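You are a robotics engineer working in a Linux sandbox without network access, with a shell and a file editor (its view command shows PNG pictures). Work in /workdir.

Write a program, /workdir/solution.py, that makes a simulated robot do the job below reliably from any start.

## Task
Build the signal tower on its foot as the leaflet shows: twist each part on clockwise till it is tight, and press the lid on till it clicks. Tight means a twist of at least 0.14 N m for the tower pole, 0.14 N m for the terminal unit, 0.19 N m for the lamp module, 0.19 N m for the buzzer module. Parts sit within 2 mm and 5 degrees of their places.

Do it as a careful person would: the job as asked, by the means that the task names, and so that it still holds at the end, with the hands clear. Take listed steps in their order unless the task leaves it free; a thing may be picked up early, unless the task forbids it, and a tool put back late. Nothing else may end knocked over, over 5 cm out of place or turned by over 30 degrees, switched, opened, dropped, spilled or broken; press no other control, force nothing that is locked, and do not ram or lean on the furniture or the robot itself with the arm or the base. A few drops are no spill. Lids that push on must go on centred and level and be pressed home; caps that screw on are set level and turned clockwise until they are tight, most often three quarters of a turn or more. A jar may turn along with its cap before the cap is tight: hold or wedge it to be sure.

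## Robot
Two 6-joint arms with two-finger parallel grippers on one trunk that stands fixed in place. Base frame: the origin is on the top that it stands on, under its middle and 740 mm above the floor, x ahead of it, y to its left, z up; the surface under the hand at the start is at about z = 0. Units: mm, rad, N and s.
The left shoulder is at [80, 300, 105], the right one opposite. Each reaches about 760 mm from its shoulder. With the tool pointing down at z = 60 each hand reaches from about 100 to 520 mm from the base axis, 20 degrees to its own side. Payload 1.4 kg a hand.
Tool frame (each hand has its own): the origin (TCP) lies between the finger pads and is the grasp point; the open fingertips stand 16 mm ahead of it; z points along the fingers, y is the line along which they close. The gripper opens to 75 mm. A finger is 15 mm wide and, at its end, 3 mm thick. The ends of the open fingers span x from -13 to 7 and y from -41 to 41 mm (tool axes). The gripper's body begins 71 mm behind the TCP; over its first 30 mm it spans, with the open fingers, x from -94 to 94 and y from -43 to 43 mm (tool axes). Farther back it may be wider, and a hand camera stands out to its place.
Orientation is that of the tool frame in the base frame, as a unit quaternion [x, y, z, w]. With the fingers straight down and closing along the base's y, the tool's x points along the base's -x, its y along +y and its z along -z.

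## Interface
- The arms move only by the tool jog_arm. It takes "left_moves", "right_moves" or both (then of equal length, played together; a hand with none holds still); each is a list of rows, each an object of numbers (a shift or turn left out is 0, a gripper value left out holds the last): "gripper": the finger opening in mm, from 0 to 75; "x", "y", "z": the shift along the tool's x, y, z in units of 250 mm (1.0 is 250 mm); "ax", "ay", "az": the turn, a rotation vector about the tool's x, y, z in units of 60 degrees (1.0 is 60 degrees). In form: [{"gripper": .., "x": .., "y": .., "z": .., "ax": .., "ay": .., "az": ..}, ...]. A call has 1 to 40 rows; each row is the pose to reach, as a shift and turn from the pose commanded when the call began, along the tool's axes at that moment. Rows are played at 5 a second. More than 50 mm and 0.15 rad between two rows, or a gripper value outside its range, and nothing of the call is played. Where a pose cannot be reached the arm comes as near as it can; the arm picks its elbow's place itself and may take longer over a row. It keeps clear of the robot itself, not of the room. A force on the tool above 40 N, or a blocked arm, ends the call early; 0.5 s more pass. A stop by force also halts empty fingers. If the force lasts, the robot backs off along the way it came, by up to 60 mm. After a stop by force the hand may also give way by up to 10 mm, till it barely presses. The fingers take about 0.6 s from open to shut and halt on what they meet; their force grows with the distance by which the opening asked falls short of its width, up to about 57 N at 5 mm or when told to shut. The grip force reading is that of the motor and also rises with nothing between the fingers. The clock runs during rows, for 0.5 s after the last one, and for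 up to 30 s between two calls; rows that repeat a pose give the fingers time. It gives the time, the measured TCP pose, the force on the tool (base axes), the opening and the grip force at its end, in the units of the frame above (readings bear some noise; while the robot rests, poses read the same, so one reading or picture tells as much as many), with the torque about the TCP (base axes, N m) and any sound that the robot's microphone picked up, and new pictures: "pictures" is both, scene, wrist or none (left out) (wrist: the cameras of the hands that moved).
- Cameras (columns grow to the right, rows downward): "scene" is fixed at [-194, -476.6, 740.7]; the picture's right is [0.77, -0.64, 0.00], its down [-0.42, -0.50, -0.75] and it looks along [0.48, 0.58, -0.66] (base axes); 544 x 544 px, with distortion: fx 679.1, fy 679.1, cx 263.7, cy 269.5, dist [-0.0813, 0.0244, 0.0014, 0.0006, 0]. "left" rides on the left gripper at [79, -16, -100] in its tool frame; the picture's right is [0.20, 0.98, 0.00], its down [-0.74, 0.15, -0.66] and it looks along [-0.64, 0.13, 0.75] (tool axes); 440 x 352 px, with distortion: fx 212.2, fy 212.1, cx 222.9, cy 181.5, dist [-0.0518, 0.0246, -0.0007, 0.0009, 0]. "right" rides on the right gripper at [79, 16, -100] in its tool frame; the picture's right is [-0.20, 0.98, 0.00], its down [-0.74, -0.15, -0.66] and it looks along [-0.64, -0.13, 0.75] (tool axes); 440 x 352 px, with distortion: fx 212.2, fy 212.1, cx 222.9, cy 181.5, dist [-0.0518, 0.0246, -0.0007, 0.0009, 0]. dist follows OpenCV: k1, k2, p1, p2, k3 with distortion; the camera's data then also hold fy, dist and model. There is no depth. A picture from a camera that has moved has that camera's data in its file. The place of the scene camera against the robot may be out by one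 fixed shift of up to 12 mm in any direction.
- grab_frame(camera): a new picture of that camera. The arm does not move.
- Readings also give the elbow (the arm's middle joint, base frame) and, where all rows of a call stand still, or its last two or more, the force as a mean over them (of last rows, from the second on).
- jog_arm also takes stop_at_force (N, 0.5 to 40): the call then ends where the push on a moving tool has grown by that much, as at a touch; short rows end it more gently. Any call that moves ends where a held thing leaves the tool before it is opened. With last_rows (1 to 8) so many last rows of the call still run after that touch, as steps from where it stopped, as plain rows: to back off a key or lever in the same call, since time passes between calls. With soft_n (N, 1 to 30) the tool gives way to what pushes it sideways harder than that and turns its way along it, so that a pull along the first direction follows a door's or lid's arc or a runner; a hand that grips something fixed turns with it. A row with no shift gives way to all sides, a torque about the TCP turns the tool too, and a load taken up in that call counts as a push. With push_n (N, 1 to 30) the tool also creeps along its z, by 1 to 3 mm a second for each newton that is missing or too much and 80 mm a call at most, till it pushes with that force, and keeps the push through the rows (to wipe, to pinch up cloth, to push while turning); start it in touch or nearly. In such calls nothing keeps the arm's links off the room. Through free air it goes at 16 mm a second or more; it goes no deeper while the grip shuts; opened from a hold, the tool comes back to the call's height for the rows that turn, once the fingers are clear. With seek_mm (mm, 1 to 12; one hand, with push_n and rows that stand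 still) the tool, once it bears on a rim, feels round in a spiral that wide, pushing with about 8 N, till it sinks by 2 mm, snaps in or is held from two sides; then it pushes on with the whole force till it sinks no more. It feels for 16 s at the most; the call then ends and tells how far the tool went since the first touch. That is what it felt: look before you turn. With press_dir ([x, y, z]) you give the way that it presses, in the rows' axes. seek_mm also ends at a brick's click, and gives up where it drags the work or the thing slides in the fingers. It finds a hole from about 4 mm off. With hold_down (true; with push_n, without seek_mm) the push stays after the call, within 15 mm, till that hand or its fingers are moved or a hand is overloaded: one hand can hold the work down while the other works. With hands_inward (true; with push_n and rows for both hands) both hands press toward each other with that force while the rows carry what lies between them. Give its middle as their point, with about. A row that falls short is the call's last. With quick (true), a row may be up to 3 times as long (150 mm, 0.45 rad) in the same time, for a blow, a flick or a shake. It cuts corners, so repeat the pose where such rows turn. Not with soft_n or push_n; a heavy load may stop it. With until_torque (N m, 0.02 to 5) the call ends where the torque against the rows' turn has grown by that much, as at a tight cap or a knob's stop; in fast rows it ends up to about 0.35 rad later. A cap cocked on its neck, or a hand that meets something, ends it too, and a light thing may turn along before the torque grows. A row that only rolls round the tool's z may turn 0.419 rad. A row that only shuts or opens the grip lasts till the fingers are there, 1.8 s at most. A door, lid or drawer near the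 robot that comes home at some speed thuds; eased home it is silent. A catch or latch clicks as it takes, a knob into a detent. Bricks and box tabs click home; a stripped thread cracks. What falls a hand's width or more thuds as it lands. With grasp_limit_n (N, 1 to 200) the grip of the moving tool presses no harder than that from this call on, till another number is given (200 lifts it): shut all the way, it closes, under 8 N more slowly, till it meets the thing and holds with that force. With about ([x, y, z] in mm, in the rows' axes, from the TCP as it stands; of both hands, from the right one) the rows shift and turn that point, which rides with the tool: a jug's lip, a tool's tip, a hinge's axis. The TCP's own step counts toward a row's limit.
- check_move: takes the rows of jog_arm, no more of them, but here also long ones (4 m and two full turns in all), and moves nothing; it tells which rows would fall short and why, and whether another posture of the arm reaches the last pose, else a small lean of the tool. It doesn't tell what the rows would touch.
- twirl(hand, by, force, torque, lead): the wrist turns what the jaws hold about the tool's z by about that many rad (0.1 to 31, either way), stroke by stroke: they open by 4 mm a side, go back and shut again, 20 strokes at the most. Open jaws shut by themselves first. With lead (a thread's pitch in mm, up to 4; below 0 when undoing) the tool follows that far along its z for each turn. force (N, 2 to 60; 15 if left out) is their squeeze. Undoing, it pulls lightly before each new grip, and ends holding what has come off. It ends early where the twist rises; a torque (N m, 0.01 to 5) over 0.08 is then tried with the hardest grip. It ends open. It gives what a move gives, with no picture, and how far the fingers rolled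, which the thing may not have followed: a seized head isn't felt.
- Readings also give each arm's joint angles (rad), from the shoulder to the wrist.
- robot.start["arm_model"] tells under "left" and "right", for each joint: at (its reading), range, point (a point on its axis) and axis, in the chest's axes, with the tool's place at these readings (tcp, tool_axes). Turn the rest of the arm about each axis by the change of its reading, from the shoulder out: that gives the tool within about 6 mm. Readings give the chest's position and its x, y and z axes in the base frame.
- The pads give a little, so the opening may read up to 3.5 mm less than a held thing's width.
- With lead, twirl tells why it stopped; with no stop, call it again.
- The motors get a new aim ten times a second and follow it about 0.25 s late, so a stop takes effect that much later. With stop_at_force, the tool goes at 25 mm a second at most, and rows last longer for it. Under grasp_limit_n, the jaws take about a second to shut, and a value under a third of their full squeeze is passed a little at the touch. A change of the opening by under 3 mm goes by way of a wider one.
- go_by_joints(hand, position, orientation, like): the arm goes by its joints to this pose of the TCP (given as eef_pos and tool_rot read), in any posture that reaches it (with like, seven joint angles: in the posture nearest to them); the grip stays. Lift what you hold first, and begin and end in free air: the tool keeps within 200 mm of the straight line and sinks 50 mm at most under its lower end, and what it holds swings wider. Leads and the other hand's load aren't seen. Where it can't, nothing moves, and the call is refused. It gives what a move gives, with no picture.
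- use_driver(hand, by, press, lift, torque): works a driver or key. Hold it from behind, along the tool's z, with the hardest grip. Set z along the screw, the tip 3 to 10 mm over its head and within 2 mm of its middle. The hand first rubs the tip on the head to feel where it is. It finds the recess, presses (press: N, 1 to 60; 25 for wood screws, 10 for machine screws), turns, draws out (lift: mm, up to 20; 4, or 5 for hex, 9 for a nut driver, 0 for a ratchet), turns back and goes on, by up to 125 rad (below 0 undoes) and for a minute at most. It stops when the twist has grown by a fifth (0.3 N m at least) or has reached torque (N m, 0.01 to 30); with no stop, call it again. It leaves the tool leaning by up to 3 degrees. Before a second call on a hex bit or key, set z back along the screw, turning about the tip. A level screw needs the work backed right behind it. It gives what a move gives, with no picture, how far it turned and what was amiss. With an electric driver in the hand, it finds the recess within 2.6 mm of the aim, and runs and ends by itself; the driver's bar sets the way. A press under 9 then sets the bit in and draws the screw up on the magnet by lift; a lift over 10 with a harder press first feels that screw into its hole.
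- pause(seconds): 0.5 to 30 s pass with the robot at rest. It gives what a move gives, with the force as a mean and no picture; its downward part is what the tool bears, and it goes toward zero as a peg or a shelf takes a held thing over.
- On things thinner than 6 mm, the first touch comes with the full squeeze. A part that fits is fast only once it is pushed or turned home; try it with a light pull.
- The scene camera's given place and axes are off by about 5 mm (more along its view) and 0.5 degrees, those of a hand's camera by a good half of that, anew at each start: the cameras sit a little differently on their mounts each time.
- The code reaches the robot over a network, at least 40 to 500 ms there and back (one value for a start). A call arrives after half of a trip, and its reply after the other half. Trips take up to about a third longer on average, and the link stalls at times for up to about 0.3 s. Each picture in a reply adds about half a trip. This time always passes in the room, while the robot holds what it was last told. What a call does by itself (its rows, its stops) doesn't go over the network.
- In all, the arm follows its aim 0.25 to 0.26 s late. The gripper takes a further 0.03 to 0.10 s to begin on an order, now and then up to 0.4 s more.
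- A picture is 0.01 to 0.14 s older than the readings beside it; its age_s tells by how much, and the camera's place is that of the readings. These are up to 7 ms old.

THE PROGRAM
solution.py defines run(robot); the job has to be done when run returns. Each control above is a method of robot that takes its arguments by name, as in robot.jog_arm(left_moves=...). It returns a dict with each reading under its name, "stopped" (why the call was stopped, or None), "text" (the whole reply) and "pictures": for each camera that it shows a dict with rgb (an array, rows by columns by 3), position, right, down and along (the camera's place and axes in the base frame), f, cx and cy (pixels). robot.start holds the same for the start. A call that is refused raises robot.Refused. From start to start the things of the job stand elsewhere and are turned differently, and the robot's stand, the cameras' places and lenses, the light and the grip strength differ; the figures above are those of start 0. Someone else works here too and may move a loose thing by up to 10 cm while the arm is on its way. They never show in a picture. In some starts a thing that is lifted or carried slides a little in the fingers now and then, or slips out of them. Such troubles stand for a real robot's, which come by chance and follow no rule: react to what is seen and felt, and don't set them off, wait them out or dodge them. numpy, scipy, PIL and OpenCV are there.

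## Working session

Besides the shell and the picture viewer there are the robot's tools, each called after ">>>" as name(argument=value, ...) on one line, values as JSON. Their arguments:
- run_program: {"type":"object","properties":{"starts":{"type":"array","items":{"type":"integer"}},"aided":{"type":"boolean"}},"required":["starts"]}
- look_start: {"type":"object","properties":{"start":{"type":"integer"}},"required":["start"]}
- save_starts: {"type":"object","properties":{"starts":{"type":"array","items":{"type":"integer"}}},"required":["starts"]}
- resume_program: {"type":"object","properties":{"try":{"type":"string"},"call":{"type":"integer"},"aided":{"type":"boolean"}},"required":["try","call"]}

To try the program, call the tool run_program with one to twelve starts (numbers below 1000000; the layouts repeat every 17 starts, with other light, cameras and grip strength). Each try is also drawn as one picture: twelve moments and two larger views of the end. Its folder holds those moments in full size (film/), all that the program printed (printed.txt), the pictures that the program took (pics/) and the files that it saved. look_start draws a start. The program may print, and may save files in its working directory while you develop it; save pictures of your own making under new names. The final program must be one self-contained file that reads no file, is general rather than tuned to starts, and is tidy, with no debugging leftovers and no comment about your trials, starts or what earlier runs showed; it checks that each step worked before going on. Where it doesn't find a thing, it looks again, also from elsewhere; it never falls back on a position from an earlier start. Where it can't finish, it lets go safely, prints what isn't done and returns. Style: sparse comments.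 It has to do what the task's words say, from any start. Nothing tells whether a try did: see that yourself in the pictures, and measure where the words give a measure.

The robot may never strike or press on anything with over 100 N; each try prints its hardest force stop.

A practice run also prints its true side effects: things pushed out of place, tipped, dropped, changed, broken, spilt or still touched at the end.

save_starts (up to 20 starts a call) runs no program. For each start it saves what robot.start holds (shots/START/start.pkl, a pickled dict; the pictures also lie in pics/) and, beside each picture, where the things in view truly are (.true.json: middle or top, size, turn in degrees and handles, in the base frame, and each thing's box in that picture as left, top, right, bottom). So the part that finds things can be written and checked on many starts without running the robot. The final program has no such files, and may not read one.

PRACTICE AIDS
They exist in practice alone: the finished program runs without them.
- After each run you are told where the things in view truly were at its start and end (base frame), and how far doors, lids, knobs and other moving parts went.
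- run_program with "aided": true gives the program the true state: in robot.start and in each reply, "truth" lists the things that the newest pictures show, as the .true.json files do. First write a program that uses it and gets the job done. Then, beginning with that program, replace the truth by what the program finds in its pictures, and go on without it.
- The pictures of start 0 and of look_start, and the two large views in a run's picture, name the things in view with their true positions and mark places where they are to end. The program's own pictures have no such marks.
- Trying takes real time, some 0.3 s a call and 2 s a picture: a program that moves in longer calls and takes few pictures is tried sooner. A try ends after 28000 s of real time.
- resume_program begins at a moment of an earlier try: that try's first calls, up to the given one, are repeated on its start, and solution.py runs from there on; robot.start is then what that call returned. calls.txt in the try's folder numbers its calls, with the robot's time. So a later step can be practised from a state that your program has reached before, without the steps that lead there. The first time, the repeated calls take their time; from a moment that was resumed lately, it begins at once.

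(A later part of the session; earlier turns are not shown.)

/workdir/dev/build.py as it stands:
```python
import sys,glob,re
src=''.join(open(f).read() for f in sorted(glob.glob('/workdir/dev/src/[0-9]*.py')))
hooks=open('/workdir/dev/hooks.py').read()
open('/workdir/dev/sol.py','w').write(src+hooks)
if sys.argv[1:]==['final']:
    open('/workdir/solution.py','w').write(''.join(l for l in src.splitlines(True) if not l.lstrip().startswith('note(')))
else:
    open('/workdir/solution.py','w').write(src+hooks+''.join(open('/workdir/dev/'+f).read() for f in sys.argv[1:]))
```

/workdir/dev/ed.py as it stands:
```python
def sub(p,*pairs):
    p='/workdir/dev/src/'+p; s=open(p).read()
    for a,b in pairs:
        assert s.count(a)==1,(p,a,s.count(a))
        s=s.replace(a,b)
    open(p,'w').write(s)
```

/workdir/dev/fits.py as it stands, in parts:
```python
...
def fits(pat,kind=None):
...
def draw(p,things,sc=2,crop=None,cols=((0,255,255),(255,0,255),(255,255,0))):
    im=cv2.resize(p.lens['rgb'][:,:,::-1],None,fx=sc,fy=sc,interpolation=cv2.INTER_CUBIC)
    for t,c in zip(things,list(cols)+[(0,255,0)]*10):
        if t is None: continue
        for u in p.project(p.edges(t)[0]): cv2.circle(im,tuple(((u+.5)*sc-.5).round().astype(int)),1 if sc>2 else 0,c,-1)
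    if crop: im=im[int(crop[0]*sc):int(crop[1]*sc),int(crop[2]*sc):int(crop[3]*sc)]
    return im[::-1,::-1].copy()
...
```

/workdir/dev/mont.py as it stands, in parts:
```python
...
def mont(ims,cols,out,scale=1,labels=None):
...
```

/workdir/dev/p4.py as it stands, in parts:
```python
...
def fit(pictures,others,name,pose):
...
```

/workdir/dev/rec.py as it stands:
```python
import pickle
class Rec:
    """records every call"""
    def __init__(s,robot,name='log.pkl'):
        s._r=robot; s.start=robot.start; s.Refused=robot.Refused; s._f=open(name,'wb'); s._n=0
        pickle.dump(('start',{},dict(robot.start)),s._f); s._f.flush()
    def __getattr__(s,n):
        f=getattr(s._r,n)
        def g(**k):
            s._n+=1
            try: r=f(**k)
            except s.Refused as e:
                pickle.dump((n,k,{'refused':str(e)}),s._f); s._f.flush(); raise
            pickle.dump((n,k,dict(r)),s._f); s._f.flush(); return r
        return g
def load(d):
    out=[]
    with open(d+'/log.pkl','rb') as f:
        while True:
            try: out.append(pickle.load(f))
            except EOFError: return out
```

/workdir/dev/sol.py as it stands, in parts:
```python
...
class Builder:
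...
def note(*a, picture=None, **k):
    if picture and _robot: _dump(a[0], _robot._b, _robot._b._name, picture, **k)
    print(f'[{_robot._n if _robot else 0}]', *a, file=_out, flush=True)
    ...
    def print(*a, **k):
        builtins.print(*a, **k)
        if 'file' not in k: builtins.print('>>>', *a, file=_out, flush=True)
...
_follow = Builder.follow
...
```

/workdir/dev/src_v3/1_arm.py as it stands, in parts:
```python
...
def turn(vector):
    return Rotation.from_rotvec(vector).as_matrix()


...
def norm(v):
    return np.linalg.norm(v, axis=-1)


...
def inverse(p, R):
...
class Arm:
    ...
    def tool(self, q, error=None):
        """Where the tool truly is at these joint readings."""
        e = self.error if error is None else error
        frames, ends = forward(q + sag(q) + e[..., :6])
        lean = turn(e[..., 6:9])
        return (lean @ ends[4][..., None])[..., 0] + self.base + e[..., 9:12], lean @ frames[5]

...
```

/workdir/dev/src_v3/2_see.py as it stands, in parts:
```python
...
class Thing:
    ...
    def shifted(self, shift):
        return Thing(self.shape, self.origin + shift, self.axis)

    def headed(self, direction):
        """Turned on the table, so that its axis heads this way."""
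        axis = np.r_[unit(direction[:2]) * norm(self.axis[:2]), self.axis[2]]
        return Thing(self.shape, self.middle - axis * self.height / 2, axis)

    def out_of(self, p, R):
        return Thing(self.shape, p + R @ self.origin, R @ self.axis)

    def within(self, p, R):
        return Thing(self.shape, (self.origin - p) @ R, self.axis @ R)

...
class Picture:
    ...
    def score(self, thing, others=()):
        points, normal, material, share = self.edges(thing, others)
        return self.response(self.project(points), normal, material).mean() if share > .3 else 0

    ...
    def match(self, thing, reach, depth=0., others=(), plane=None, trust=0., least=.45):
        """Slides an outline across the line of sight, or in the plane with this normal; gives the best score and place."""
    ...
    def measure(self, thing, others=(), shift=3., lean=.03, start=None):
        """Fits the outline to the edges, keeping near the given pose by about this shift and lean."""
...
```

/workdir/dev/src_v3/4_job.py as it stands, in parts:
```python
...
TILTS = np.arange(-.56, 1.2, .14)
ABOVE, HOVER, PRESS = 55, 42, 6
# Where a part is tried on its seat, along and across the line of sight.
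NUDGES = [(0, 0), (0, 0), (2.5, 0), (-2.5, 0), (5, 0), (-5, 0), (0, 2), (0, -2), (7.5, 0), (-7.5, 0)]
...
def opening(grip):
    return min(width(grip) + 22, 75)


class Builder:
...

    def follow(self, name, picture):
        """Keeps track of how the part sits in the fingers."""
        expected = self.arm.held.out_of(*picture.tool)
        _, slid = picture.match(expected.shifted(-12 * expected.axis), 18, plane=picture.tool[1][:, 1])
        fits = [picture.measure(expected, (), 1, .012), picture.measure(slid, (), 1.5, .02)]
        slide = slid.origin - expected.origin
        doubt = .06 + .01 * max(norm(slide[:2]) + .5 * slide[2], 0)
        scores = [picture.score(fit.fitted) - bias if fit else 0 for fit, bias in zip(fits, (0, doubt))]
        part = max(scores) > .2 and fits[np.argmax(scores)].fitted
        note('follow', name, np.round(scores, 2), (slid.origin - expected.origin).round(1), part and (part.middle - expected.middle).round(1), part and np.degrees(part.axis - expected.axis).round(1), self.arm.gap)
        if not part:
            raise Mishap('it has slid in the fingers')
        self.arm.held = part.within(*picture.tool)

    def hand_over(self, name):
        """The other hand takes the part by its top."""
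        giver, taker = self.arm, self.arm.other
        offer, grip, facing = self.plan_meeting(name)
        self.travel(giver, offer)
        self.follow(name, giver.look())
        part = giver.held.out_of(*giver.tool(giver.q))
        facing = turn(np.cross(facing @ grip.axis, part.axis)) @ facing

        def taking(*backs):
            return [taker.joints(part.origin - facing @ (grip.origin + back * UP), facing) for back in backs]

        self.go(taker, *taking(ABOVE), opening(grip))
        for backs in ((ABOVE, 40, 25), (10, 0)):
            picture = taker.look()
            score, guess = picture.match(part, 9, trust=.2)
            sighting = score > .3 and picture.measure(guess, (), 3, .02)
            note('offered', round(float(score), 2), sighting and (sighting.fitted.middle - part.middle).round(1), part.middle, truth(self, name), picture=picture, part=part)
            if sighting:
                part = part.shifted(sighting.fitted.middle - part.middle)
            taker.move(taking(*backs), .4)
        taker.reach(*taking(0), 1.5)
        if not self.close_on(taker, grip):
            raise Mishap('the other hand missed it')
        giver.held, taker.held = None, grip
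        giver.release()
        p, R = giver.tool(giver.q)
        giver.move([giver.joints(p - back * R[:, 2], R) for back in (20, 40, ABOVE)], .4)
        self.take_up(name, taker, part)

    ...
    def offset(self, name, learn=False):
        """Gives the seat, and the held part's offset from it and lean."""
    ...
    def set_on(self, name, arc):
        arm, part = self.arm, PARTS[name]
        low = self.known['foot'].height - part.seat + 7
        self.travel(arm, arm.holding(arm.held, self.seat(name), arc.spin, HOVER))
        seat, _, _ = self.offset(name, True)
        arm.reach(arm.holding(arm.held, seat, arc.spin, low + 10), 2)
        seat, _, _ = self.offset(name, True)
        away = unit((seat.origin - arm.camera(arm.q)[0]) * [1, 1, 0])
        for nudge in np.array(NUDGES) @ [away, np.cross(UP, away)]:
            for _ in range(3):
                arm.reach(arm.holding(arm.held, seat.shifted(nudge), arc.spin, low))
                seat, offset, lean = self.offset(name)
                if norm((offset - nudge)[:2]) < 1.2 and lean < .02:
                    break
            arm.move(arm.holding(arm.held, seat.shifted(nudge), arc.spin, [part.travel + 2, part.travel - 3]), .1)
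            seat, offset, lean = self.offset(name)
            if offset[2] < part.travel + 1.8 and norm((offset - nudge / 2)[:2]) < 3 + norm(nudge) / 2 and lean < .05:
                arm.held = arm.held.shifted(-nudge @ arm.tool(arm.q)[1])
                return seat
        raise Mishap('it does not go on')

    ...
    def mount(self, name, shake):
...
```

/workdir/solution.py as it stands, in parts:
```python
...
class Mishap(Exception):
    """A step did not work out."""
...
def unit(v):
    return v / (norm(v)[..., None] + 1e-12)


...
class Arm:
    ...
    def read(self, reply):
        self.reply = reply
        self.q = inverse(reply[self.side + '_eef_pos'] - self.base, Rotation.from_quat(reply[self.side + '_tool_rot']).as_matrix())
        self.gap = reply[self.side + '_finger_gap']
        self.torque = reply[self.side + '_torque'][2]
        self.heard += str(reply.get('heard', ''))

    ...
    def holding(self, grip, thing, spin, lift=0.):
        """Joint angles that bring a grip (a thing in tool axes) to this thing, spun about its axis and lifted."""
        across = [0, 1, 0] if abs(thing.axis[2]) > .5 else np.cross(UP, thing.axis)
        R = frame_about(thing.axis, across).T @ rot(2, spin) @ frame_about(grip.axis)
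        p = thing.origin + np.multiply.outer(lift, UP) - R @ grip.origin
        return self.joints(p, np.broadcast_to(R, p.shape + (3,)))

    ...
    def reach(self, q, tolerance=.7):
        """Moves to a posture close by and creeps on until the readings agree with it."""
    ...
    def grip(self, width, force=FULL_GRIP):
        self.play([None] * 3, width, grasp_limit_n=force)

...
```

View /workdir/dev/v.png

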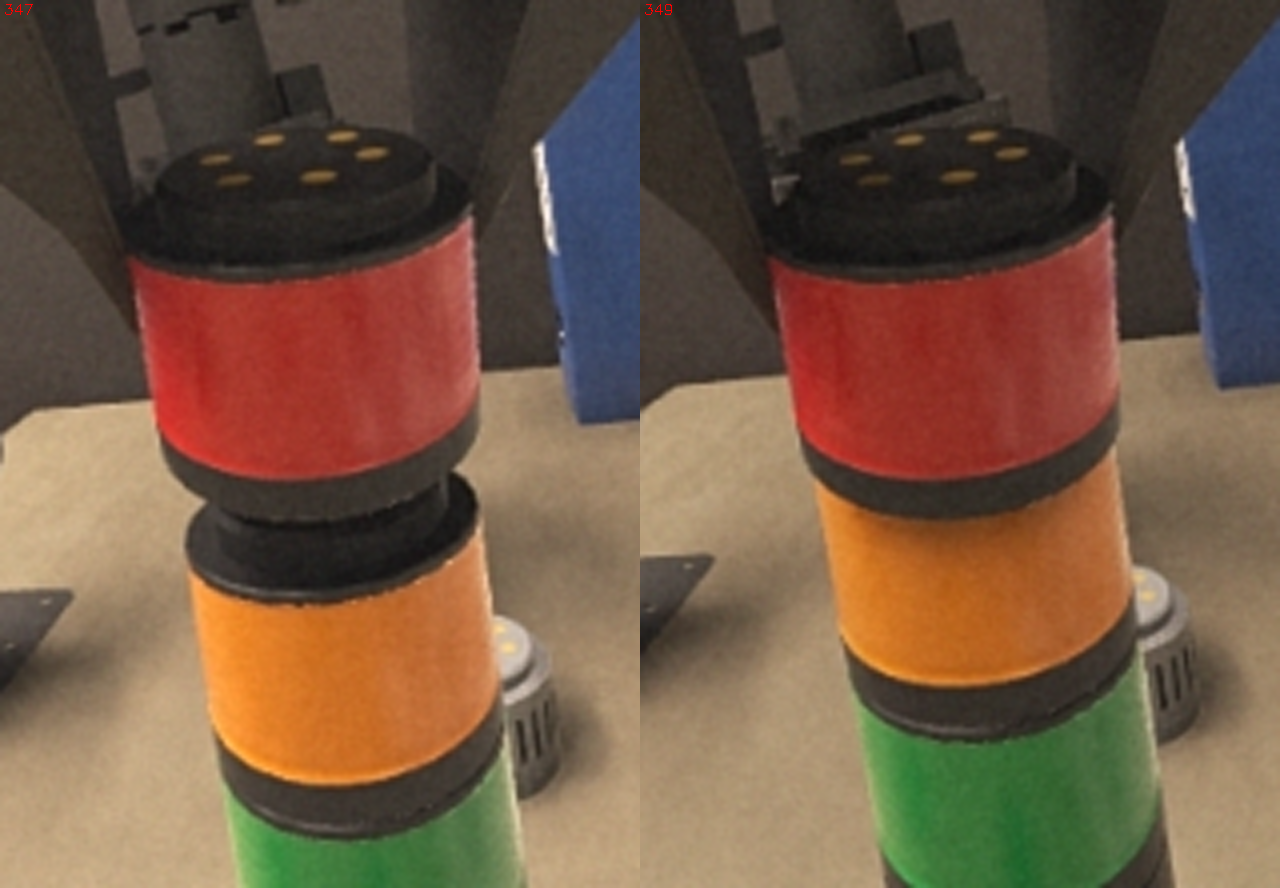

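```bash
cd /workdir; python3 dev/build.py; cat dev/hooks.py | head -70
```

```text
# ---- development hooks ----
import sys, time, pickle, traceback
sys.path.insert(0, '/workdir/dev')
from rec import Rec
np.set_printoptions(suppress=True, linewidth=220, precision=2)
_out, _robot = sys.stdout, None
def note(*a, picture=None, **k):
    if picture and _robot: _dump(a[0], _robot._b, _robot._b._name, picture, **k)
    print(f'[{_robot._n if _robot else 0}]', *a, file=_out, flush=True)
def truth(b, name):
    T = b.arm.reply.get('truth') or []
    key = {'pole': 'tower pole', 'lid': 'tower lid', 'buzzer': 'buzzer module'}.get(name, 'lamp module' if 'lamp' in name else name)
    T = [t for t in T if t['name'] == key]
    if not T: return ''
    t = min(T, key=lambda t: norm(t['centre'] - b.arm.tool(b.arm.q)[0]))
    return f"| true {t['centre']} yaw {t['yaw']} tilt {t['tilt']}"
_run = run
def run(robot):
    global _out, _robot, print
    _out, _robot = open('notes.txt', 'w'), Rec(robot)
    import builtins
    def print(*a, **k):
        builtins.print(*a, **k)
        if 'file' not in k: builtins.print('>>>', *a, file=_out, flush=True)
    _run(_robot)
import copy, os
def _dump(kind, b, name, picture, **k):
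    if _robot is None: return
    a = copy.copy(picture.arm); a.robot = a.reply = a.held = a.other = None
    p = copy.copy(picture); p.arm = a.__dict__; p.image = None
    T = lambda t: t and (t.shape, t.origin, t.axis)
    with open('fits.pkl', 'ab') as f:
        pickle.dump((kind, _robot._n, name, p.__dict__, {n: T(t) for n, t in k.items()}, {n: T(t) for n, t in b.known.items()}, truth(b, name), b.arm.reply.get('truth')), f)
_follow = Builder.follow
def _f(self, name, picture, *a, **k):
    before = self.arm.held.out_of(*picture.tool)
    try: return _follow(self, name, picture, *a, **k)
    finally: _dump('follow', self, name, picture, before=before, after=self.arm.held and self.arm.held.out_of(*picture.tool))
Builder.follow = _f
_look = Arm.look
def _l(self):
    p = _look(self)
    if getattr(_robot, '_b', None) and _robot._b.known: _dump('look', _robot._b, _robot._b._name, p)
    return p
Arm.look = _l
_mount = Builder.mount
def _m(self, name, *a, **k):
    self._name = name
    if _robot: _robot._b = self
    return _mount(self, name, *a, **k)
Builder.mount = _m
```

>>> run_program(starts=[123], aided=true)

```text
start 123: the program ran to its end; ended at 820 s after 385 calls; force stops 0; side effects: none; picture: runs/052_start123/film.png
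truly, at the start (base frame, mm): tower pole middle [364.0, 139.0, 30.0], turned 175.0 degrees; terminal unit middle [191.0, 201.0, 21.0], turned -37.0 degrees; lamp module middle [254.0, -162.0, 21.0], turned 96.0 degrees; lamp module middle [402.0, 421.0, 21.0], turned -147.0 degrees; lamp module middle [152.0, 42.0, 21.0], turned 82.0 degrees; buzzer module middle [313.0, 279.0, 21.0], turned -17.0 degrees; tower lid middle [319.0, -10.0, 8.0], turned 120.0 degrees; small maze ring middle [456.0, -311.0, 9.0], turned -30.0 degrees; brass nut middle [445.0, -450.0, 8.0], turned -90.0 degrees; clear cover middle [295.0, -430.0, 22.0], turned -70.0 degrees; cover rest middle [295.0, -430.0, 6.0], turned -90.0 degrees; leaflet middle [516.0, 113.0, 133.0], turned -87.0 degrees; ring binder middle [530.0, 620.0, 159.0], turned -90.0 degrees; leaflet middle [591.0, -680.0, 133.0], turned -90.0 degrees
truly, at the end (base frame, mm): tower pole middle [300.0, 120.0, 44.0], turned -123.0 degrees; terminal unit middle [300.0, 120.0, 85.0], turned 20.0 degrees; lamp module middle [300.0, 120.0, 122.0], turned 106.0 degrees; lamp module middle [300.0, 120.0, 158.0], turned 126.0 degrees; lamp module middle [300.0, 120.0, 194.0], turned 13.0 degrees; buzzer module middle [300.0, 120.0, 230.0], turned -111.0 degrees; tower lid middle [300.0, 120.0, 254.0], turned 129.0 degrees; clear cover middle [295.0, -430.0, 22.0], turned -70.0 degrees; cover rest middle [295.0, -430.0, 6.0], turned -90.0 degrees; small maze ring middle [456.0, -311.0, 9.0], turned -30.0 degrees; brass nut middle [445.0, -450.0, 8.0], turned -90.0 degrees; leaflet middle [516.0, 113.0, 133.0], turned -87.0 degrees; ring binder middle [530.0, 620.0, 159.0], turned -90.0 degrees
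The tower is built.
```

```bash
cd /workdir; cp dev/final_v3.py solution.py; awk '/plan red lamp/,/on tower red/' runs/052_start123/notes.txt | cut -c1-220; cat dev/slips.py
```

```text
[254] plan red lamp 1.6 right [0.84 0.31 1.28] [1.28 1.89 0.21] None
[254] route 0.15 10.5 0.0 [10.5 50. ] 1.6 1.3
[255] route 0.15 17.0 0.0 [17.  24.7] 2.1 2.0
[258] locate red lamp 0.71 [-1.4  0.3  1.4] [-0.   -0.01 -0.  ] 0.8 | true [152.0, 42.0, 21.0] yaw 82.0 tilt 0
[260] locate red lamp 0.8 [ 0.8  1.1 -0.1] [ 0.    0.01 -0.  ] -0.0 | true [152.0, 42.0, 21.0] yaw 82.0 tilt 0
[264] follow red lamp [0.7  0.63] [0.3 0.8 0.3] [-0.4 -0.4  0.8] [ 0.3 -0.6 -0. ] 48.4
[265] route 0.15 24.8 0.0 [24.8 25.7] 2.6 2.5
[267] follow red lamp [0.25 0.7 ] [ -0.2   0.8 -12.9] [ -0.8   1.7 -12.6] [ 0.8 -2.5 -0.1] 48.2
[267] tower 0.58 [ 0.1 -0.3  0.3] [-0.  -0.3] [303.5 123.6   0. ]
[267] follow red lamp [0.76 0.69] [ 0.3 -1.2 -0.2] [ 0.  -0.1 -0. ] [ 0.2 -0.5 -0. ] 48.2
[267] offset [ 3.   0.4 28.5] [ 0.7 -2.9] | true [304.0, 116.0, 225.0] yaw 117.0 tilt 7
[269] follow red lamp [0.74 0.67] [ 0.5 -1.7  0.7] [ 0.  -0.2  0.2] [ 0.2 -0.4 -0. ] 48.2
[269] tower 0.66 [-0. -0.  0.] [ 0. -0.] [303.5 123.6   0. ]
[269] follow red lamp [0.74 0.68] [ 0.4 -1.6  0.7] [ 0.  -0.4  0.4] [ 0.2 -0.5 -0. ] 48.2
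[269] offset [ 0.8 -2.7 25. ] [ 0. -1.] | true [302.0, 114.0, 221.0] yaw 117.0 tilt 5
[277] follow red lamp [0.76 0.68] [ 0.4 -1.7  0.7] [ 0.1 -0.2  0.2] [ 0.2 -0.4 -0. ] 48.2
[277] tower 0.64 [ 1.2 -0.7  0.4] [ 0.2 -0.1] [303.5 123.6   0. ]
[277] offset [ 1.8  1.7 11.5] [-0.2 -0.6] | true [303.0, 119.0, 207.0] yaw 117.0 tilt 4
[285] follow red lamp [0.76 0.68] [ 0.4 -1.7  0.7] [ 0.1 -0.2  0.3] [ 0.1 -0.5 -0. ] 48.2
[285] tower 0.6 [-0.6 -0.4  0.8] [-0.1 -0. ] [303.5 123.6   0. ]
[285] offset [ 1.5 -0.1 12.1] [-0.  -0.4] | true [302.0, 117.0, 207.0] yaw 117.0 tilt 3
[290] follow red lamp [0.76 0.7 ] [-0.1  0.  -0.3] [ 0.  -0.1  0.1] [ 0.1 -0.1 -0. ] 48.2
[290] tower 0.61 [-1.  -0.3  0.8] [-0.1 -0.1] [303.5 123.6   0. ]
[290] offset [ 0.2  0.  12.6] [ 0.  -0.2] | true [301.0, 117.0, 208.0] yaw 117.0 tilt 2
[292] follow red lamp [0.75 0.67] [ 0.7 -2.5  1.5] [ 0.2 -0.8  0.9] [-0.3  0.5  0. ] 48.2
[292] tower 0.58 [-0.3 -0.8  0.2] [-0.1 -0.1] [303.5 123.6   0. ]
[292] offset [-0.7  0.9  2.1] [-0.1  0.2] | true [300.0, 119.0, 196.0] yaw 117.0 tilt 0
[300] stroke False T 0.08 F [3.9, 3.2, 4.7] 0.35 48.6 | true [300.0, 120.0, 196.0] yaw 97.0 tilt 0
[301] stroke False T 0.08 F [-1.4, -4.8, 0.6] 1.1 48.6 | true [300.0, 120.0, 195.0] yaw 54.0 tilt 0
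[302] stroke False T 0.15 F [-1.1, -5.9, -0.1] 1.45 48.6 | true [300.0, 119.0, 195.0] yaw 34.0 tilt 0
[303] stroke False T 0.23 F [-0.3, -6.6, -1.0] 1.65 48.6 | true [300.0, 120.0, 194.0] yaw 23.0 tilt 0
[311] stroke False T 0.96 F [6.5, 2.9, 4.6] 1.95 48.6 | true [300.0, 120.0, 194.0] yaw 12.0 tilt 0
[314] tower 0.62 [-1.2  0.1 -0.1] [0.1 0. ] [303.5 123.6   0. ]
[314] on tower red lamp 0.8 [0.2 0.8 0.7] | true [300.0, 120.0, 194.0] yaw 13.0 tilt 0
import sys,glob; sys.path.insert(0,'/workdir/dev')
from rec import load
import numpy as np
from scipy.spatial.transform import Rotation as Ro
for d in sorted(sum([glob.glob('/workdir/runs/'+p) for p in sys.argv[1:]],[])):
    L=load(d); out=[]
    for side in ('left','right'):
        ref=None
        for i,(n,k,r) in enumerate(L):
            if 'truth' not in r: continue
            p=np.array(r[side+'_eef_pos']); R=Ro.from_quat(r[side+'_tool_rot']).as_matrix(); gap=r[side+'_finger_gap']
            if r.get('stopped') and 'left the tool' in r['stopped'] and side+' hand' in r['stopped']: out.append((i,'LEFT',ref and ref[0],p.round().tolist(),gap))
            if r[side+'_grip_force']<8 or gap>55 or gap<10: ref=None; continue
            T=min(r['truth'],key=lambda t:np.linalg.norm(t['centre']-p)); z=(T['centre']-p)[2]
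            if ref and ref[0]==T['name'] and z-ref[1]<-7 and np.linalg.norm((p-ref[2])[:2])<8: out.append((i,'slid',T['name'],round(z-ref[1]),round(p[2])))
            ref=(T['name'],z,p)
    print(d[14:],sorted(out,key=lambda o:o[0]))
```

```bash
cd /workdir/dev; cat > q1.py <<'EOF'
from fits import *
import json,copy
from scipy.spatial.transform import Rotation
F=[f for f in fits('052_start123','follow') if f['name']=='red lamp']
f0=F[0]; arm=F[-1]['p'].arm
def pic(n):
    d=json.load(open(f'/workdir/runs/051_start123/pics/{n}_right.json')); d['rgb']=cv2.imread(f'/workdir/runs/051_start123/pics/{n}_right.png')[:,:,::-1].copy()
    R=np.array([d['right'],d['down'],d['along']]).T@arm.mount[1].T; R=Rotation.from_matrix(R).as_matrix()
    arm.q=inverse(np.array(d['position'])-R@arm.mount[0]-arm.base,R); arm.gap=48.2
    return Picture(arm,d)
PICS={n:pic(n) for n in (335,339,342,347,349)}
HELD=f0['after'].within(*f0['p'].tool); tower=F[-1]['known']['foot']
if __name__=='__main__':
    sol.note=lambda *a,**k: print(*a)
    b=Builder.__new__(Builder); b.arm=arm; arm.held=HELD
    ims=[]
    for n in (335,339,339,342,342,347,349):
        p=PICS[n]; arm.q=p.q
        sol._follow(b,'red lamp',p) if hasattr(sol,'_follow') else b.follow('red lamp',p)
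        part=arm.held.out_of(*p.tool)
        free=part
        for _ in range(6): free=p.measure(free,(),6,.08).fitted
        print(n,'held',part.origin.round(1),np.degrees(part.axis[:2]).round(1),round(p.score(part),2),'free',free.origin.round(1),np.degrees(free.axis[:2]).round(1),round(p.score(free),2),'eye',p.eye.round())
        if n!=335: ims.append(draw(p,[part,free],3,(20,220,140,310)))
    mont([ims[i] for i in (0,3,5)],3,'/workdir/dev/v.png',1,['a','b','c'])
EOF
rm -f v.png; python3 q1.py
```

```text
follow red lamp [0.47 0.61] [-0.6 -1.6  2.9] [-0.4 -0.5  2.8] [ 0.2 -0.3 -0. ] 48.2
335 held [154.   43.7   2.4] [ 0.3 -0.7] 0.7 free [153.9  44.    2.6] [ 0.1 -1.2] 0.69 eye [103. -76.  31.]
follow red lamp [0.25 0.59] [ -2.5   8.3 -22.5] [ -2.9  10.  -22.9] [ 0.3 -0.1 -0. ] 48.2
339 held [304.4 128.8 192.8] [ 0.3 -0.2] 0.65 free [304.3 129.1 192.9] [ 0.6 -0.6] 0.64 eye [333.  -9. 245.]
follow red lamp [0.65 0.55] [ 0.9 -3.7  1.6] [-0.   0.2 -0. ] [ 0. -0. -0.] 48.2
339 held [304.3 129.  192.7] [ 0.3 -0.2] 0.65 free [304.3 129.2 192.9] [ 0.5 -0.6] 0.64 eye [333.  -9. 245.]
follow red lamp [0.62 0.57] [ 1.  -3.7  1.6] [0.1 0.1 0.1] [-0.  -0.1  0. ] 48.2
342 held [303.5 119.8 193.8] [0.2 0. ] 0.62 free [304.  117.6 197.2] [ 3.  -4.9] 0.68 eye [334. -17. 247.]
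follow red lamp [0.62 0.57] [ 1.  -3.7  1.6] [-0. -0.  0.] [ 0.1 -0.  -0. ] 48.2
342 held [303.5 119.8 193.8] [ 0.2 -0. ] 0.62 free [304.  117.7 197.2] [ 2.9 -4.9] 0.68 eye [334. -17. 247.]
follow red lamp [0.63 0.54] [ 0.7 -2.8  0.6] [0.1 0.  0.1] [ 0.1 -0.2  0. ] 48.2
347 held [303.  120.9 185. ] [0.6 0.1] 0.63 free [303.6 118.5 188.5] [ 3.1 -4.8] 0.69 eye [333. -16. 239.]
follow red lamp [0.63 0.59] [ 1.4 -4.9  2.6] [ 0.1 -0.2  0.1] [ 0.1 -0.  -0. ] 48.2
349 held [302.5 121.1 168.6] [1.3 1.1] 0.63 free [303.2 118.9 172.1] [ 3.7 -3.8] 0.7 eye [333. -14. 225.]
```

View /workdir/dev/v.png

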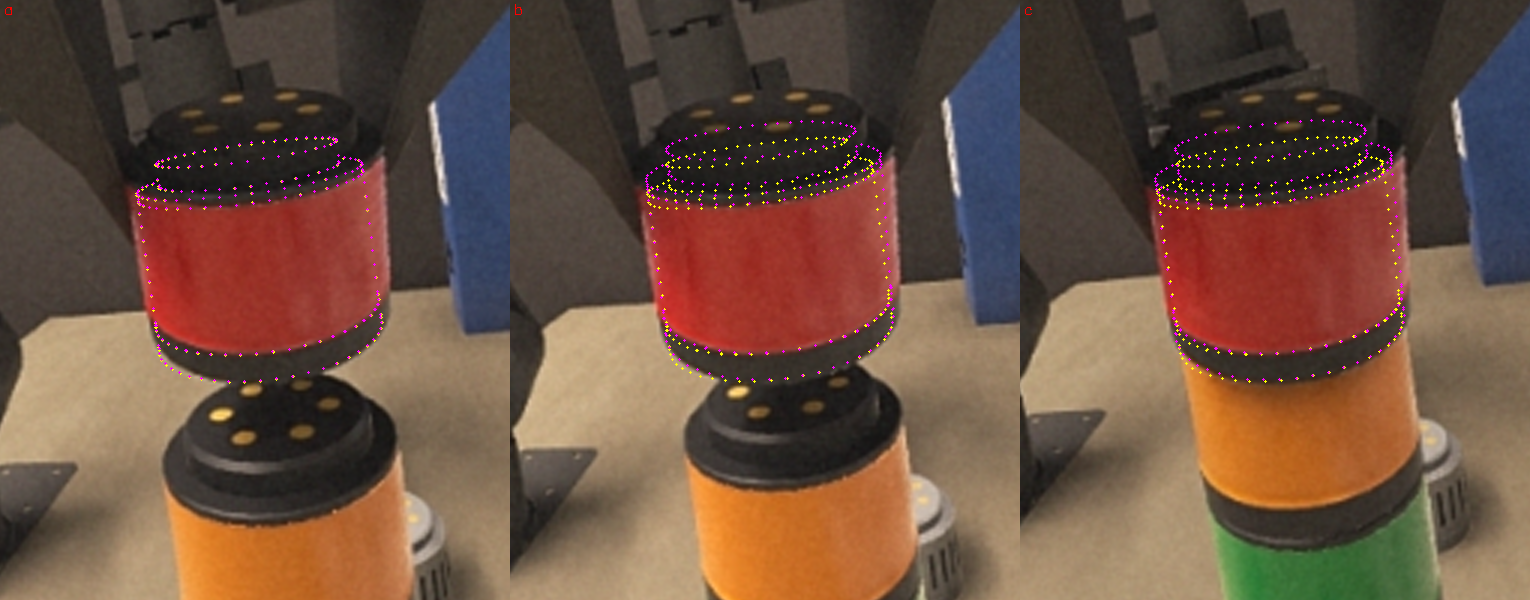

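```bash
cd /workdir/dev; cat > q2.py <<'EOF'
from fits import *
from multiprocessing import Pool
import os
KEY=lambda n:{'pole': 'tower pole', 'lid': 'tower lid', 'buzzer': 'buzzer module'}.get(n, 'lamp module' if 'lamp' in n else n)
def one(run):
    out=[]
    try:
        for f in fits(run,'follow'):
            if not f['TT'] or not f.get('before'): continue
            T=[t for t in f['TT'] if t['name']==KEY(f['name'])]
            if not T: continue
            a=f['after'] or f['before']
            t=min(T,key=lambda t:norm(t['centre']-a.middle))
            f['t']=t; f['p'].image=None; f['TT']=None
            out.append(f)
    except Exception as e: print(run,e)
    return out
if __name__=='__main__':
    runs=[d.split('/')[-2] for d in sorted(glob.glob('/workdir/runs/0[345]*/fits.pkl'))]
    with Pool(8) as P: A=sum(P.map(one,runs),[])
    print(len(runs),len(A),os.cpu_count())
    pickle.dump(A,open('/tmp/q2.pkl','wb'))
    for i,f in enumerate(A):
        b,a,t=f['before'],f['after'],f['t']
        tilt=np.degrees(np.arccos(a.axis[2])); moved=norm(a.middle-b.middle)
        if moved>5 or abs(tilt-t['tilt'])>5 and t['tilt']<45:
            R=f['p'].tool[1]
            print(i,f['run'],f['n'],f['name'],'moved',((a.middle-b.middle)).round(),'est tilt %.0f true %d'%(tilt,t['tilt']),'err',(a.middle-t['centre']).round(),'hand %.2f'%np.arccos(-R[2,2]))
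EOF
python3 q2.py | cut -c1-170 | head -120; du -sh /tmp/q2.pkl; rm -f /tmp/p1.pkl /tmp/p4.pkl
```

```text
Still running in the background as job /tmp/bash_jobs.1000/615e4fc82d6a (pid 12619).
```

```bash
cd /workdir/dev; python3 - <<'EOF'
import glob,re,numpy as np,collections
D=collections.defaultdict(list)
for d in sorted(glob.glob('/workdir/runs/0[345]*/notes.txt')):
    last=None;name=None
    for l in open(d):
        m=re.match(r'\[\d+\] follow ([a-z ]+) \[',l)
        if m: name=m.group(1)
        m=re.match(r'\[\d+\] offset \[([^\]]*)\]',l)
        if m: last=np.array(m.group(1).split(),float)
        if l.startswith('>>>'): last=None
        if last is not None and re.match(r'\[\d+\] (stroke|press)',l):
            D[name.split()[-1]].append((last[2],d.split('/')[-2])); last=None
for k,v in D.items():
    z=np.array([x[0] for x in v]); print(k,len(z),np.percentile(z,[0,2,10,50,90,100]).round(1),[(float(a),b) for a,b in sorted(v)[:3]])
EOF
```

```text
pole 67 [1.4 2.3 2.9 3.9 5.3 6.3] [(1.4, '040_start47'), (2.3, '030_start13'), (2.4, '030_start15')]
unit 62 [1.6 4.  4.2 4.8 5.4 5.6] [(1.6, '036_start2'), (4.0, '043_start62'), (4.0, '047_start74')]
lamp 168 [1.8 2.  2.3 2.6 3.1 3.8] [(1.8, '030_start13'), (1.9, '030_start1'), (1.9, '030_start12')]
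buzzer 51 [1.6 1.7 1.7 1.9 2.2 3.5] [(1.6, '036_start6'), (1.7, '040_start47'), (1.7, '043_start55')]
lid 46 [0.3 0.7 0.8 1.3 2.  3. ] [(0.3, '043_start60'), (0.7, '042_start50'), (0.7, '043_start58')]
```

```bash
cat /tmp/bash_jobs.1000/615e4fc82d6a/stdout | head -130; cat /tmp/bash_jobs.1000/615e4fc82d6a/stderr | tail -5; free -g; nproc
```

```text
1.4G	/tmp/q2.pkl
               total        used        free      shared  buff/cache   available
Mem:               3           0           3           0           0           3
Swap:              0           0           0
2
```

```bash
cd /workdir/dev; rm -f /tmp/q2.pkl; pkill -f q2.py; cat > q2.py <<'EOF'
from fits import *
KEY=lambda n:{'pole': 'tower pole', 'lid': 'tower lid', 'buzzer': 'buzzer module'}.get(n, 'lamp module' if 'lamp' in n else n)
rng=np.random.default_rng(0)
out=open('/tmp/q2.pkl','wb'); k=0
for run in [d.split('/')[-2] for d in sorted(glob.glob('/workdir/runs/0[345]*/fits.pkl'))]:
    try:
        for f in fits(run,'follow'):
            if not f['TT'] or not f.get('before'): continue
            T=[t for t in f['TT'] if t['name']==KEY(f['name'])]
            if not T: continue
            b=f['before']; a=f['after'] or b
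            t=min(T,key=lambda t:norm(t['centre']-a.middle))
            tilt=np.degrees(np.arccos(a.axis[2])); moved=norm(a.middle-b.middle)
            odd=moved>5 or abs(tilt-t['tilt'])>5 and t['tilt']<45
            if odd or rng.random()<.06:
                p=f['p']; p.image=None; p.lens={k_:v for k_,v in p.lens.items()}
                arm=Arm.__new__(Arm); arm.table_colour=p.arm.table_colour; p.arm=arm
                pickle.dump(dict(run=run,n=f['n'],name=f['name'],p=p,before=b,after=a,t=t,odd=odd),out); k+=1
            if odd: print(k-1,run,f['n'],f['name'],'moved',((a.middle-b.middle)).round(),'est tilt %.0f true %d'%(tilt,t['tilt']),'err',(a.middle-t['centre']).round(),'hand %.2f'%np.arccos(-p.tool[1][2,2]),flush=True)
    except Exception as e: print(run,e)
print(k)
EOF
timeout 500 python3 q2.py > /tmp/q2.txt; wc -l /tmp/q2.txt; cut -c1-150 /tmp/q2.txt | head -110; du -sh /tmp/q2.pkl
```

```text
23 /tmp/q2.txt
34 036_start2 588 terminal unit moved [  6.   7. -17.] est tilt 0 true 179 err [ -5.   4. -13.] hand 0.43
37 036_start8 109 terminal unit moved [ -0.  -0. -18.] est tilt 0 true 9 err [1. 6. 0.] hand 0.70
38 036_start8 109 terminal unit moved [ 0. -0.  0.] est tilt 0 true 9 err [1. 6. 1.] hand 0.69
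39 036_start8 112 terminal unit moved [ 0.  0. -0.] est tilt 1 true 9 err [3. 8. 1.] hand 0.69
40 036_start8 112 terminal unit moved [ 1.  1. -2.] est tilt 2 true 9 err [ 4.  7. -1.] hand 0.69
41 036_start8 120 terminal unit moved [-0. -0.  0.] est tilt 1 true 7 err [2. 6. 0.] hand 0.66
42 036_start8 122 terminal unit moved [-0. -0.  0.] est tilt 1 true 7 err [ 3.  7. -1.] hand 0.65
44 036_start8 271 amber lamp moved [-0. -1. -7.] est tilt 1 true 1 err [ 3.  6. -1.] hand 0.83
61 040_start4 49 pole moved [  0.   1. -12.] est tilt 1 true 2 err [ 1.  5. -1.] hand 0.70
66 040_start40 228 amber lamp moved [  1.  -0. -15.] est tilt 0 true 1 err [-12.   0.  -1.] hand 0.28
109 042_start2 143 terminal unit moved [ 0. -1. -6.] est tilt 2 true 4 err [-4.  2. -0.] hand 0.01
145 043_start57 53 pole moved [  0.   1. -15.] est tilt 1 true 1 err [-13.   1.  -1.] hand 0.15
146 043_start57 188 green lamp moved [-0.  0. -7.] est tilt 1 true 0 err [-11.   2.  -1.] hand 0.84
148 043_start57 228 amber lamp moved [ -0.  -0. -10.] est tilt 1 true 1 err [-12.   2.   0.] hand 0.30
161 043_start60 350 buzzer moved [-8.  0. -0.] est tilt 1 true 2 err [15. -3. -1.] hand 0.73
175 044_start66 319 green lamp moved [-0.  0. -0.] est tilt 179 true 0 err [-7. -1. -1.] hand 0.84
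206 047_start73 131 pole moved [  8. -12.  -8.] est tilt 34 true 35 err [-5. -1. -1.] hand 0.91
229 049_start73 305 pole moved [-4. -9. -7.] est tilt 1 true 180 err [-6.  2.  1.] hand 0.58
231 049_start73 429 pole moved [ 0. -1. -7.] est tilt 3 true 178 err [-4.  1. -0.] hand 0.40
234 049_start73 565 pole moved [ 0. -3.  5.] est tilt 1 true 178 err [-6.  5.  5.] hand 0.15
240 050_start66 396 green lamp moved [ 7.  6. -4.] est tilt 36 true 36 err [-2.  3. -2.] hand 1.01
254 052_start123 267 red lamp moved [ -1.   2. -13.] est tilt 3 true 7 err [ 2.  6. -3.] hand 0.83
256
152M	/tmp/q2.pkl
```

```bash
cd /workdir/dev; cat > q3.py <<'EOF'
from fits import *
def recs():
    with open('/tmp/q2.pkl','rb') as f:
        i=0
        while True:
            try: r=pickle.load(f)
            except EOFError: return
            r['p'].image=r['p'].lens['rgb'].astype(np.float32); r['i']=i; i+=1
            yield r
def swung(t,v):
    axis=turn(v)@t.axis
    return Thing(t.shape,t.middle-axis*t.height/2,axis)
def curve(p,expected,angles=np.arange(-.4,.41,.1),lean=.04):
    hinge=p.tool[1][:,1]; out=[]
    for a in angles:
        _,slid=p.match(swung(expected.shifted(-12*expected.axis),a*hinge),18,plane=hinge)
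        f=p.measure(slid,(),1.5,lean); f=f and p.measure(f.fitted,(),1.5,lean)
        if f: out.append((p.score(f.fitted),np.degrees(np.arcsin(np.cross(expected.axis,f.fitted.axis)@hinge)),f.fitted.middle-expected.middle))
        else: out.append((0,0,np.zeros(3)))
    return out
def show(c): return ' '.join('%.2f@%+03.0f'%(s,a) for s,a,_ in c)+'  '+str(max(c,key=lambda x:x[0])[2].round())
if __name__=='__main__':
    import time
    for r in recs():
        if r['i'] in (37,44,61,66,109,145,146,148,161,254):
            t0=time.time(); c=curve(r['p'],r['before'])
            print(r['i'],r['name'][:6],'true',r['t']['tilt'],show(c),'%.1fs'%(time.time()-t0))
    import q1
    p=q1.PICS[339]; print('051',show(curve(p,q1.HELD.out_of(*p.tool))))
EOF
timeout 500 python3 q3.py
```

```text
37 termin true 9 0.52@-21 0.54@-16 0.68@-10 0.66@-08 0.56@-01 0.58@+04 0.54@+06 0.44@+17 0.45@+22  [  1.   0. -19.] 0.7s
44 amber  true 1 0.37@-22 0.44@-16 0.66@-05 0.71@-02 0.70@-00 0.71@+02 0.71@+03 0.70@+04 0.41@+22  [-1.  0. -8.] 1.1s
61 pole true 2 0.50@-20 0.49@-16 0.61@-07 0.62@-03 0.62@+02 0.63@+02 0.62@+11 0.56@+18 0.51@+22  [  0.   0. -12.] 0.4s
66 amber  true 1 0.46@-18 0.47@-17 0.54@-10 0.57@-04 0.68@-00 0.68@-00 0.63@+07 0.63@+11 0.57@+19  [  0.  -0. -15.] 0.9s
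109 termin true 4 0.59@-25 0.58@-17 0.64@-09 0.71@-04 0.72@-04 0.60@+07 0.61@+11 0.57@+13 0.52@+22  [-0.  0. -6.] 0.7s
145 pole true 1 0.39@-23 0.49@-15 0.50@-12 0.60@-01 0.64@+01 0.64@+01 0.55@+10 0.52@+15 0.47@+23  [  1.   2. -17.] 0.4s
146 green  true 0 0.33@-24 0.47@-10 0.53@-08 0.70@-04 0.71@+00 0.71@+00 0.68@+03 0.53@+12 0.38@+23  [-0.  0. -7.] 1.0s
148 amber  true 1 0.38@-21 0.42@-16 0.49@-10 0.65@+00 0.66@+00 0.66@+00 0.55@+10 0.61@+12 0.58@+21  [  0.  -0. -10.] 0.8s
161 buzzer true 2 0.45@-22 0.52@-18 0.53@-12 0.74@-02 0.71@-01 0.68@+04 0.63@+05 0.56@+15 0.49@+21  [-7.  1. -1.] 0.6s
254 red la true 7 0.51@-21 0.57@-16 0.75@-08 0.76@-07 0.76@-05 0.66@+03 0.60@+05 0.48@+15 0.48@+18  [ -1.   1. -12.] 1.0s
051 0.53@-23 0.71@-15 0.72@-13 0.72@-10 0.64@-01 0.57@+04 0.57@+05 0.53@+08 0.46@+16  [ -0.   2. -14.]
```

```bash
cd /workdir/dev; python3 - <<'EOF'
from ed import sub
sub('2_see.py',("""    def headed(self, direction):
        \"\"\"Turned on the table, so that its axis heads this way.\"\"\"
        axis = np.r_[unit(direction[:2]) * norm(self.axis[:2]), self.axis[2]]
        return Thing(self.shape, self.middle - axis * self.height / 2, axis)
""","""    def turned_to(self, axis):
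        return Thing(self.shape, self.middle - axis * self.height / 2, axis)

    def headed(self, direction):
        \"\"\"Turned on the table, so that its axis heads this way.\"\"\"
        return self.turned_to(np.r_[unit(direction[:2]) * norm(self.axis[:2]), self.axis[2]])
"""))
src=open('src/4_job.py').read()
a=src.index('    def follow('); b=src.index('    def hand_over(')
src=src[:a]+'''    def follow(self, name, picture):
        """Keeps track of how the part sits in the fingers, where it may slide down and swing."""
        expected, hinge = self.arm.held.out_of(*picture.tool), picture.tool[1][:, 1]

        def judged(sighting, doubt):
            return (picture.score(sighting.fitted) - doubt, sighting.fitted) if sighting else (0, None)

        def slid(swing):
            guess = expected.shifted(-12 * expected.axis).turned_to(turn(swing * hinge) @ expected.axis)
            _, guess = picture.match(guess, 18, plane=hinge)
            slide = guess.middle - expected.middle
            doubt = .06 + .01 * max(norm(slide[:2]) + .5 * slide[2], 0) + .1 * abs(swing)
            return judged(picture.measure(guess, (), 1.5, .02), doubt)

        fits = [judged(picture.measure(expected, (), 1, .012), 0), slid(0)]
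        if fits[0][0] < fits[1][0]:
            fits += map(slid, SWINGS)
        score, part = max(fits, key=lambda fit: fit[0])
        note('follow', name, np.round([fit[0] for fit in fits], 2), part and (part.middle - expected.middle).round(1), part and np.degrees(part.axis - expected.axis).round(1), self.arm.gap)
        if score < .2:
            raise Mishap('it has slid in the fingers')
        self.arm.held = part.within(*picture.tool)

'''+src[b:]
open('src/4_job.py','w').write(src)
sub('4_job.py',("ABOVE, HOVER, PRESS = 55, 42, 6\n","SWINGS = np.outer([-1, 1], np.arange(.06, .45, .06)).ravel()\nABOVE, HOVER, PRESS = 55, 42, 6\n"),
("""        seat, _, _ = self.offset(name, True)
        arm.reach(arm.holding(arm.held, seat, arc.spin, low + 10), 2)
""","""        seat, _, _ = self.offset(name, True)
        room = self.table.room(arm, arm.holding(arm.held, seat, arc.spin, [0]), opening(arc.grip), 'foot')
        if norm(arm.held.axis - arc.grip.axis) > .1 and room < 0:
            raise Mishap('it has swung too far in the fingers')
        arm.reach(arm.holding(arm.held, seat, arc.spin, low + 10), 2)
"""),
("""            seat, offset, lean = self.offset(name)
            if offset[2] < part.travel + 1.8""","""            seat, offset, lean = self.offset(name)
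            if offset[2] < -1.5:
                raise Mishap('it hangs beside its seat')
            if offset[2] < part.travel + 1.8"""))
EOF
cd /workdir; python3 dev/build.py; cp dev/final_v3.py solution.py; cd dev; cat > q4.py <<'EOF'
from q3 import *
import time,collections
sol.note=lambda *a,**k: None
def run_follow(p,expected,name):
    b=Builder.__new__(Builder); b.arm=Arm.__new__(Arm); b.arm.held=expected.within(*p.tool); b.arm.gap=0
    try: sol._follow(b,name,p)
    except Mishap: return None
    return b.arm.held.out_of(*p.tool)
import q1
for n in (339,342):
    p=q1.PICS[n]; a=run_follow(p,q1.HELD.out_of(*p.tool),'red lamp'); print('051',(a.middle-q1.HELD.out_of(*p.tool).middle).round(1),np.degrees(np.arccos(a.axis@q1.HELD.out_of(*p.tool).axis)).round(1))
rng=np.random.default_rng(1); S=collections.defaultdict(list); same=[]
for r in recs():
    p=r['p']; a=run_follow(p,r['before'],r['name'])
    d=(norm(a.middle-r['after'].middle),np.degrees(norm(a.axis-r['after'].axis))) if a else (99,99)
    if r['odd']: print(r['i'],r['name'][:6],'true tilt',r['t']['tilt'],'now',a and round(np.degrees(np.arccos(a.axis[2]))),'diff',np.round(d,1))
    else:
        same.append((*d,r['i']))
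        if r['t']['tilt']<4 and r['i']%2:
            sw=rng.uniform(-.28,.28); t=r['after']; hinge=p.tool[1][:,1]
            e=t.turned_to(turn(sw*hinge)@t.axis); e=e.shifted(rng.uniform(8,20)*e.axis)
            a=run_follow(p,e,r['name'])
            S[r['name'].split()[-1]].append((norm(a.origin-t.origin),np.degrees(norm(a.axis-t.axis))) if a else (99,99))
print('unslid changed',[tuple(np.round(s,1)) for s in same if s[0]>1.5 or s[1]>1.5],len(same))
for k,v in S.items(): v=np.array(v); print(k,len(v),'mm',np.sort(v[:,0]).round()[-8:],'deg',np.sort(v[:,1]).round()[-8:],'median',np.median(v,0).round(1))
EOF
timeout 560 python3 q4.py
```

```text
051 [  0.   -0.6 -12.9] 12.2
051 [ -0.2   0.8 -13.8] 11.0
34 termin true tilt 179 now 12 diff [15.5 11.5]
37 termin true tilt 9 now 9 diff [1.3 9.4]
38 termin true tilt 9 now 0 diff [0. 0.]
39 termin true tilt 9 now 1 diff [0. 0.]
40 termin true tilt 9 now 9 diff [0.3 7.8]
41 termin true tilt 7 now 1 diff [0. 0.]
42 termin true tilt 7 now 1 diff [0. 0.]
44 amber  true tilt 1 now 2 diff [0.9 1.8]
61 pole true tilt 2 now 3 diff [0.3 1.7]
66 amber  true tilt 1 now 2 diff [0.7 2.3]
109 termin true tilt 4 now 4 diff [2.1 1.8]
145 pole true tilt 1 now 2 diff [0.6 0.6]
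146 green  true tilt 0 now 1 diff [0. 0.]
148 amber  true tilt 1 now 1 diff [0. 0.]
161 buzzer true tilt 2 now 1 diff [0. 0.]
175 green  true tilt 0 now 179 diff [0. 0.]
206 pole true tilt 35 now 34 diff [ 5.4 11.1]
229 pole true tilt 180 now 1 diff [0. 0.]
231 pole true tilt 178 now 3 diff [0. 0.]
234 pole true tilt 178 now 1 diff [0. 0.]
240 green  true tilt 36 now 36 diff [0. 0.]
254 red la true tilt 7 now 3 diff [0. 0.]
unslid changed [] 234
pole 14 mm [1. 1. 2. 2. 2. 3. 4. 7.] deg [1. 1. 2. 2. 2. 2. 3. 9.] median [1.  0.9]
unit 14 mm [1. 1. 2. 2. 3. 4. 4. 6.] deg [1. 1. 1. 2. 2. 2. 4. 5.] median [1.4 0.6]
lid 17 mm [ 1.  1.  1.  1.  2.  3.  9. 15.] deg [ 1.  2.  2.  2.  3.  6. 11. 11.] median [0.7 1.4]
lamp 50 mm [1. 2. 2. 2. 2. 2. 2. 3.] deg [3. 3. 3. 3. 3. 3. 3. 4.] median [0.4 0.8]
buzzer 13 mm [1. 1. 1. 1. 1. 2. 2. 3.] deg [1. 1. 2. 2. 2. 2. 4. 4.] median [0.6 1.1]
```

```bash
cd /workdir/dev; cp sol.py /tmp/sol_keep.py; sed -i 's/return judged(picture.measure(guess, (), 1.5, .02), doubt)/return judged(picture.measure(guess, (), 1.5, .035), doubt)/' sol.py; timeout 560 python3 q4.py | grep -v -E "^(38|39|41|42|229|231|234|175) "; cp /tmp/sol_keep.py sol.py
```

```text
051 [  0.8  -3.5 -11.3] 14.8
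051 [ -0.2   0.7 -13.7] 11.1
34 termin true tilt 179 now 12 diff [15.6 11.4]
37 termin true tilt 9 now 7 diff [1.6 7. ]
40 termin true tilt 9 now 9 diff [0.4 7.7]
44 amber  true tilt 1 now 1 diff [0.2 0.4]
61 pole true tilt 2 now 2 diff [0.4 1.4]
66 amber  true tilt 1 now 2 diff [0.8 2.1]
109 termin true tilt 4 now 4 diff [2.1 1.8]
145 pole true tilt 1 now 1 diff [0.5 0.4]
146 green  true tilt 0 now 1 diff [0. 0.]
148 amber  true tilt 1 now 0 diff [0.4 0.5]
161 buzzer true tilt 2 now 1 diff [0. 0.]
206 pole true tilt 35 now 35 diff [3.7 6.5]
240 green  true tilt 36 now 36 diff [0.  0.1]
254 red la true tilt 7 now 5 diff [1.7 2.6]
unslid changed [] 234
pole 14 mm [1. 2. 2. 3. 3. 4. 5. 7.] deg [1. 2. 2. 2. 3. 3. 5. 9.] median [1.7 1.3]
unit 14 mm [1. 2. 2. 3. 4. 4. 4. 5.] deg [1. 1. 2. 2. 2. 2. 4. 4.] median [1.3 0.8]
lid 17 mm [1. 1. 1. 1. 2. 2. 3. 9.] deg [ 1.  2.  2.  2.  3.  3.  6. 11.] median [0.8 0.9]
lamp 50 mm [1. 1. 1. 1. 1. 2. 2. 4.] deg [2. 2. 2. 2. 2. 3. 3. 4.] median [0.2 0.5]
buzzer 13 mm [0. 0. 0. 0. 1. 1. 2. 2.] deg [1. 1. 1. 1. 2. 2. 2. 3.] median [0.4 0.9]
```

```bash
cd /workdir/dev; python3 -c "
from ed import sub
sub('4_job.py',('judged(picture.measure(guess, (), 1.5, .02), doubt)','judged(picture.measure(guess, (), 1.5, .03), doubt)'))"; cd /workdir; python3 dev/build.py
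```

```text
(no output)
```

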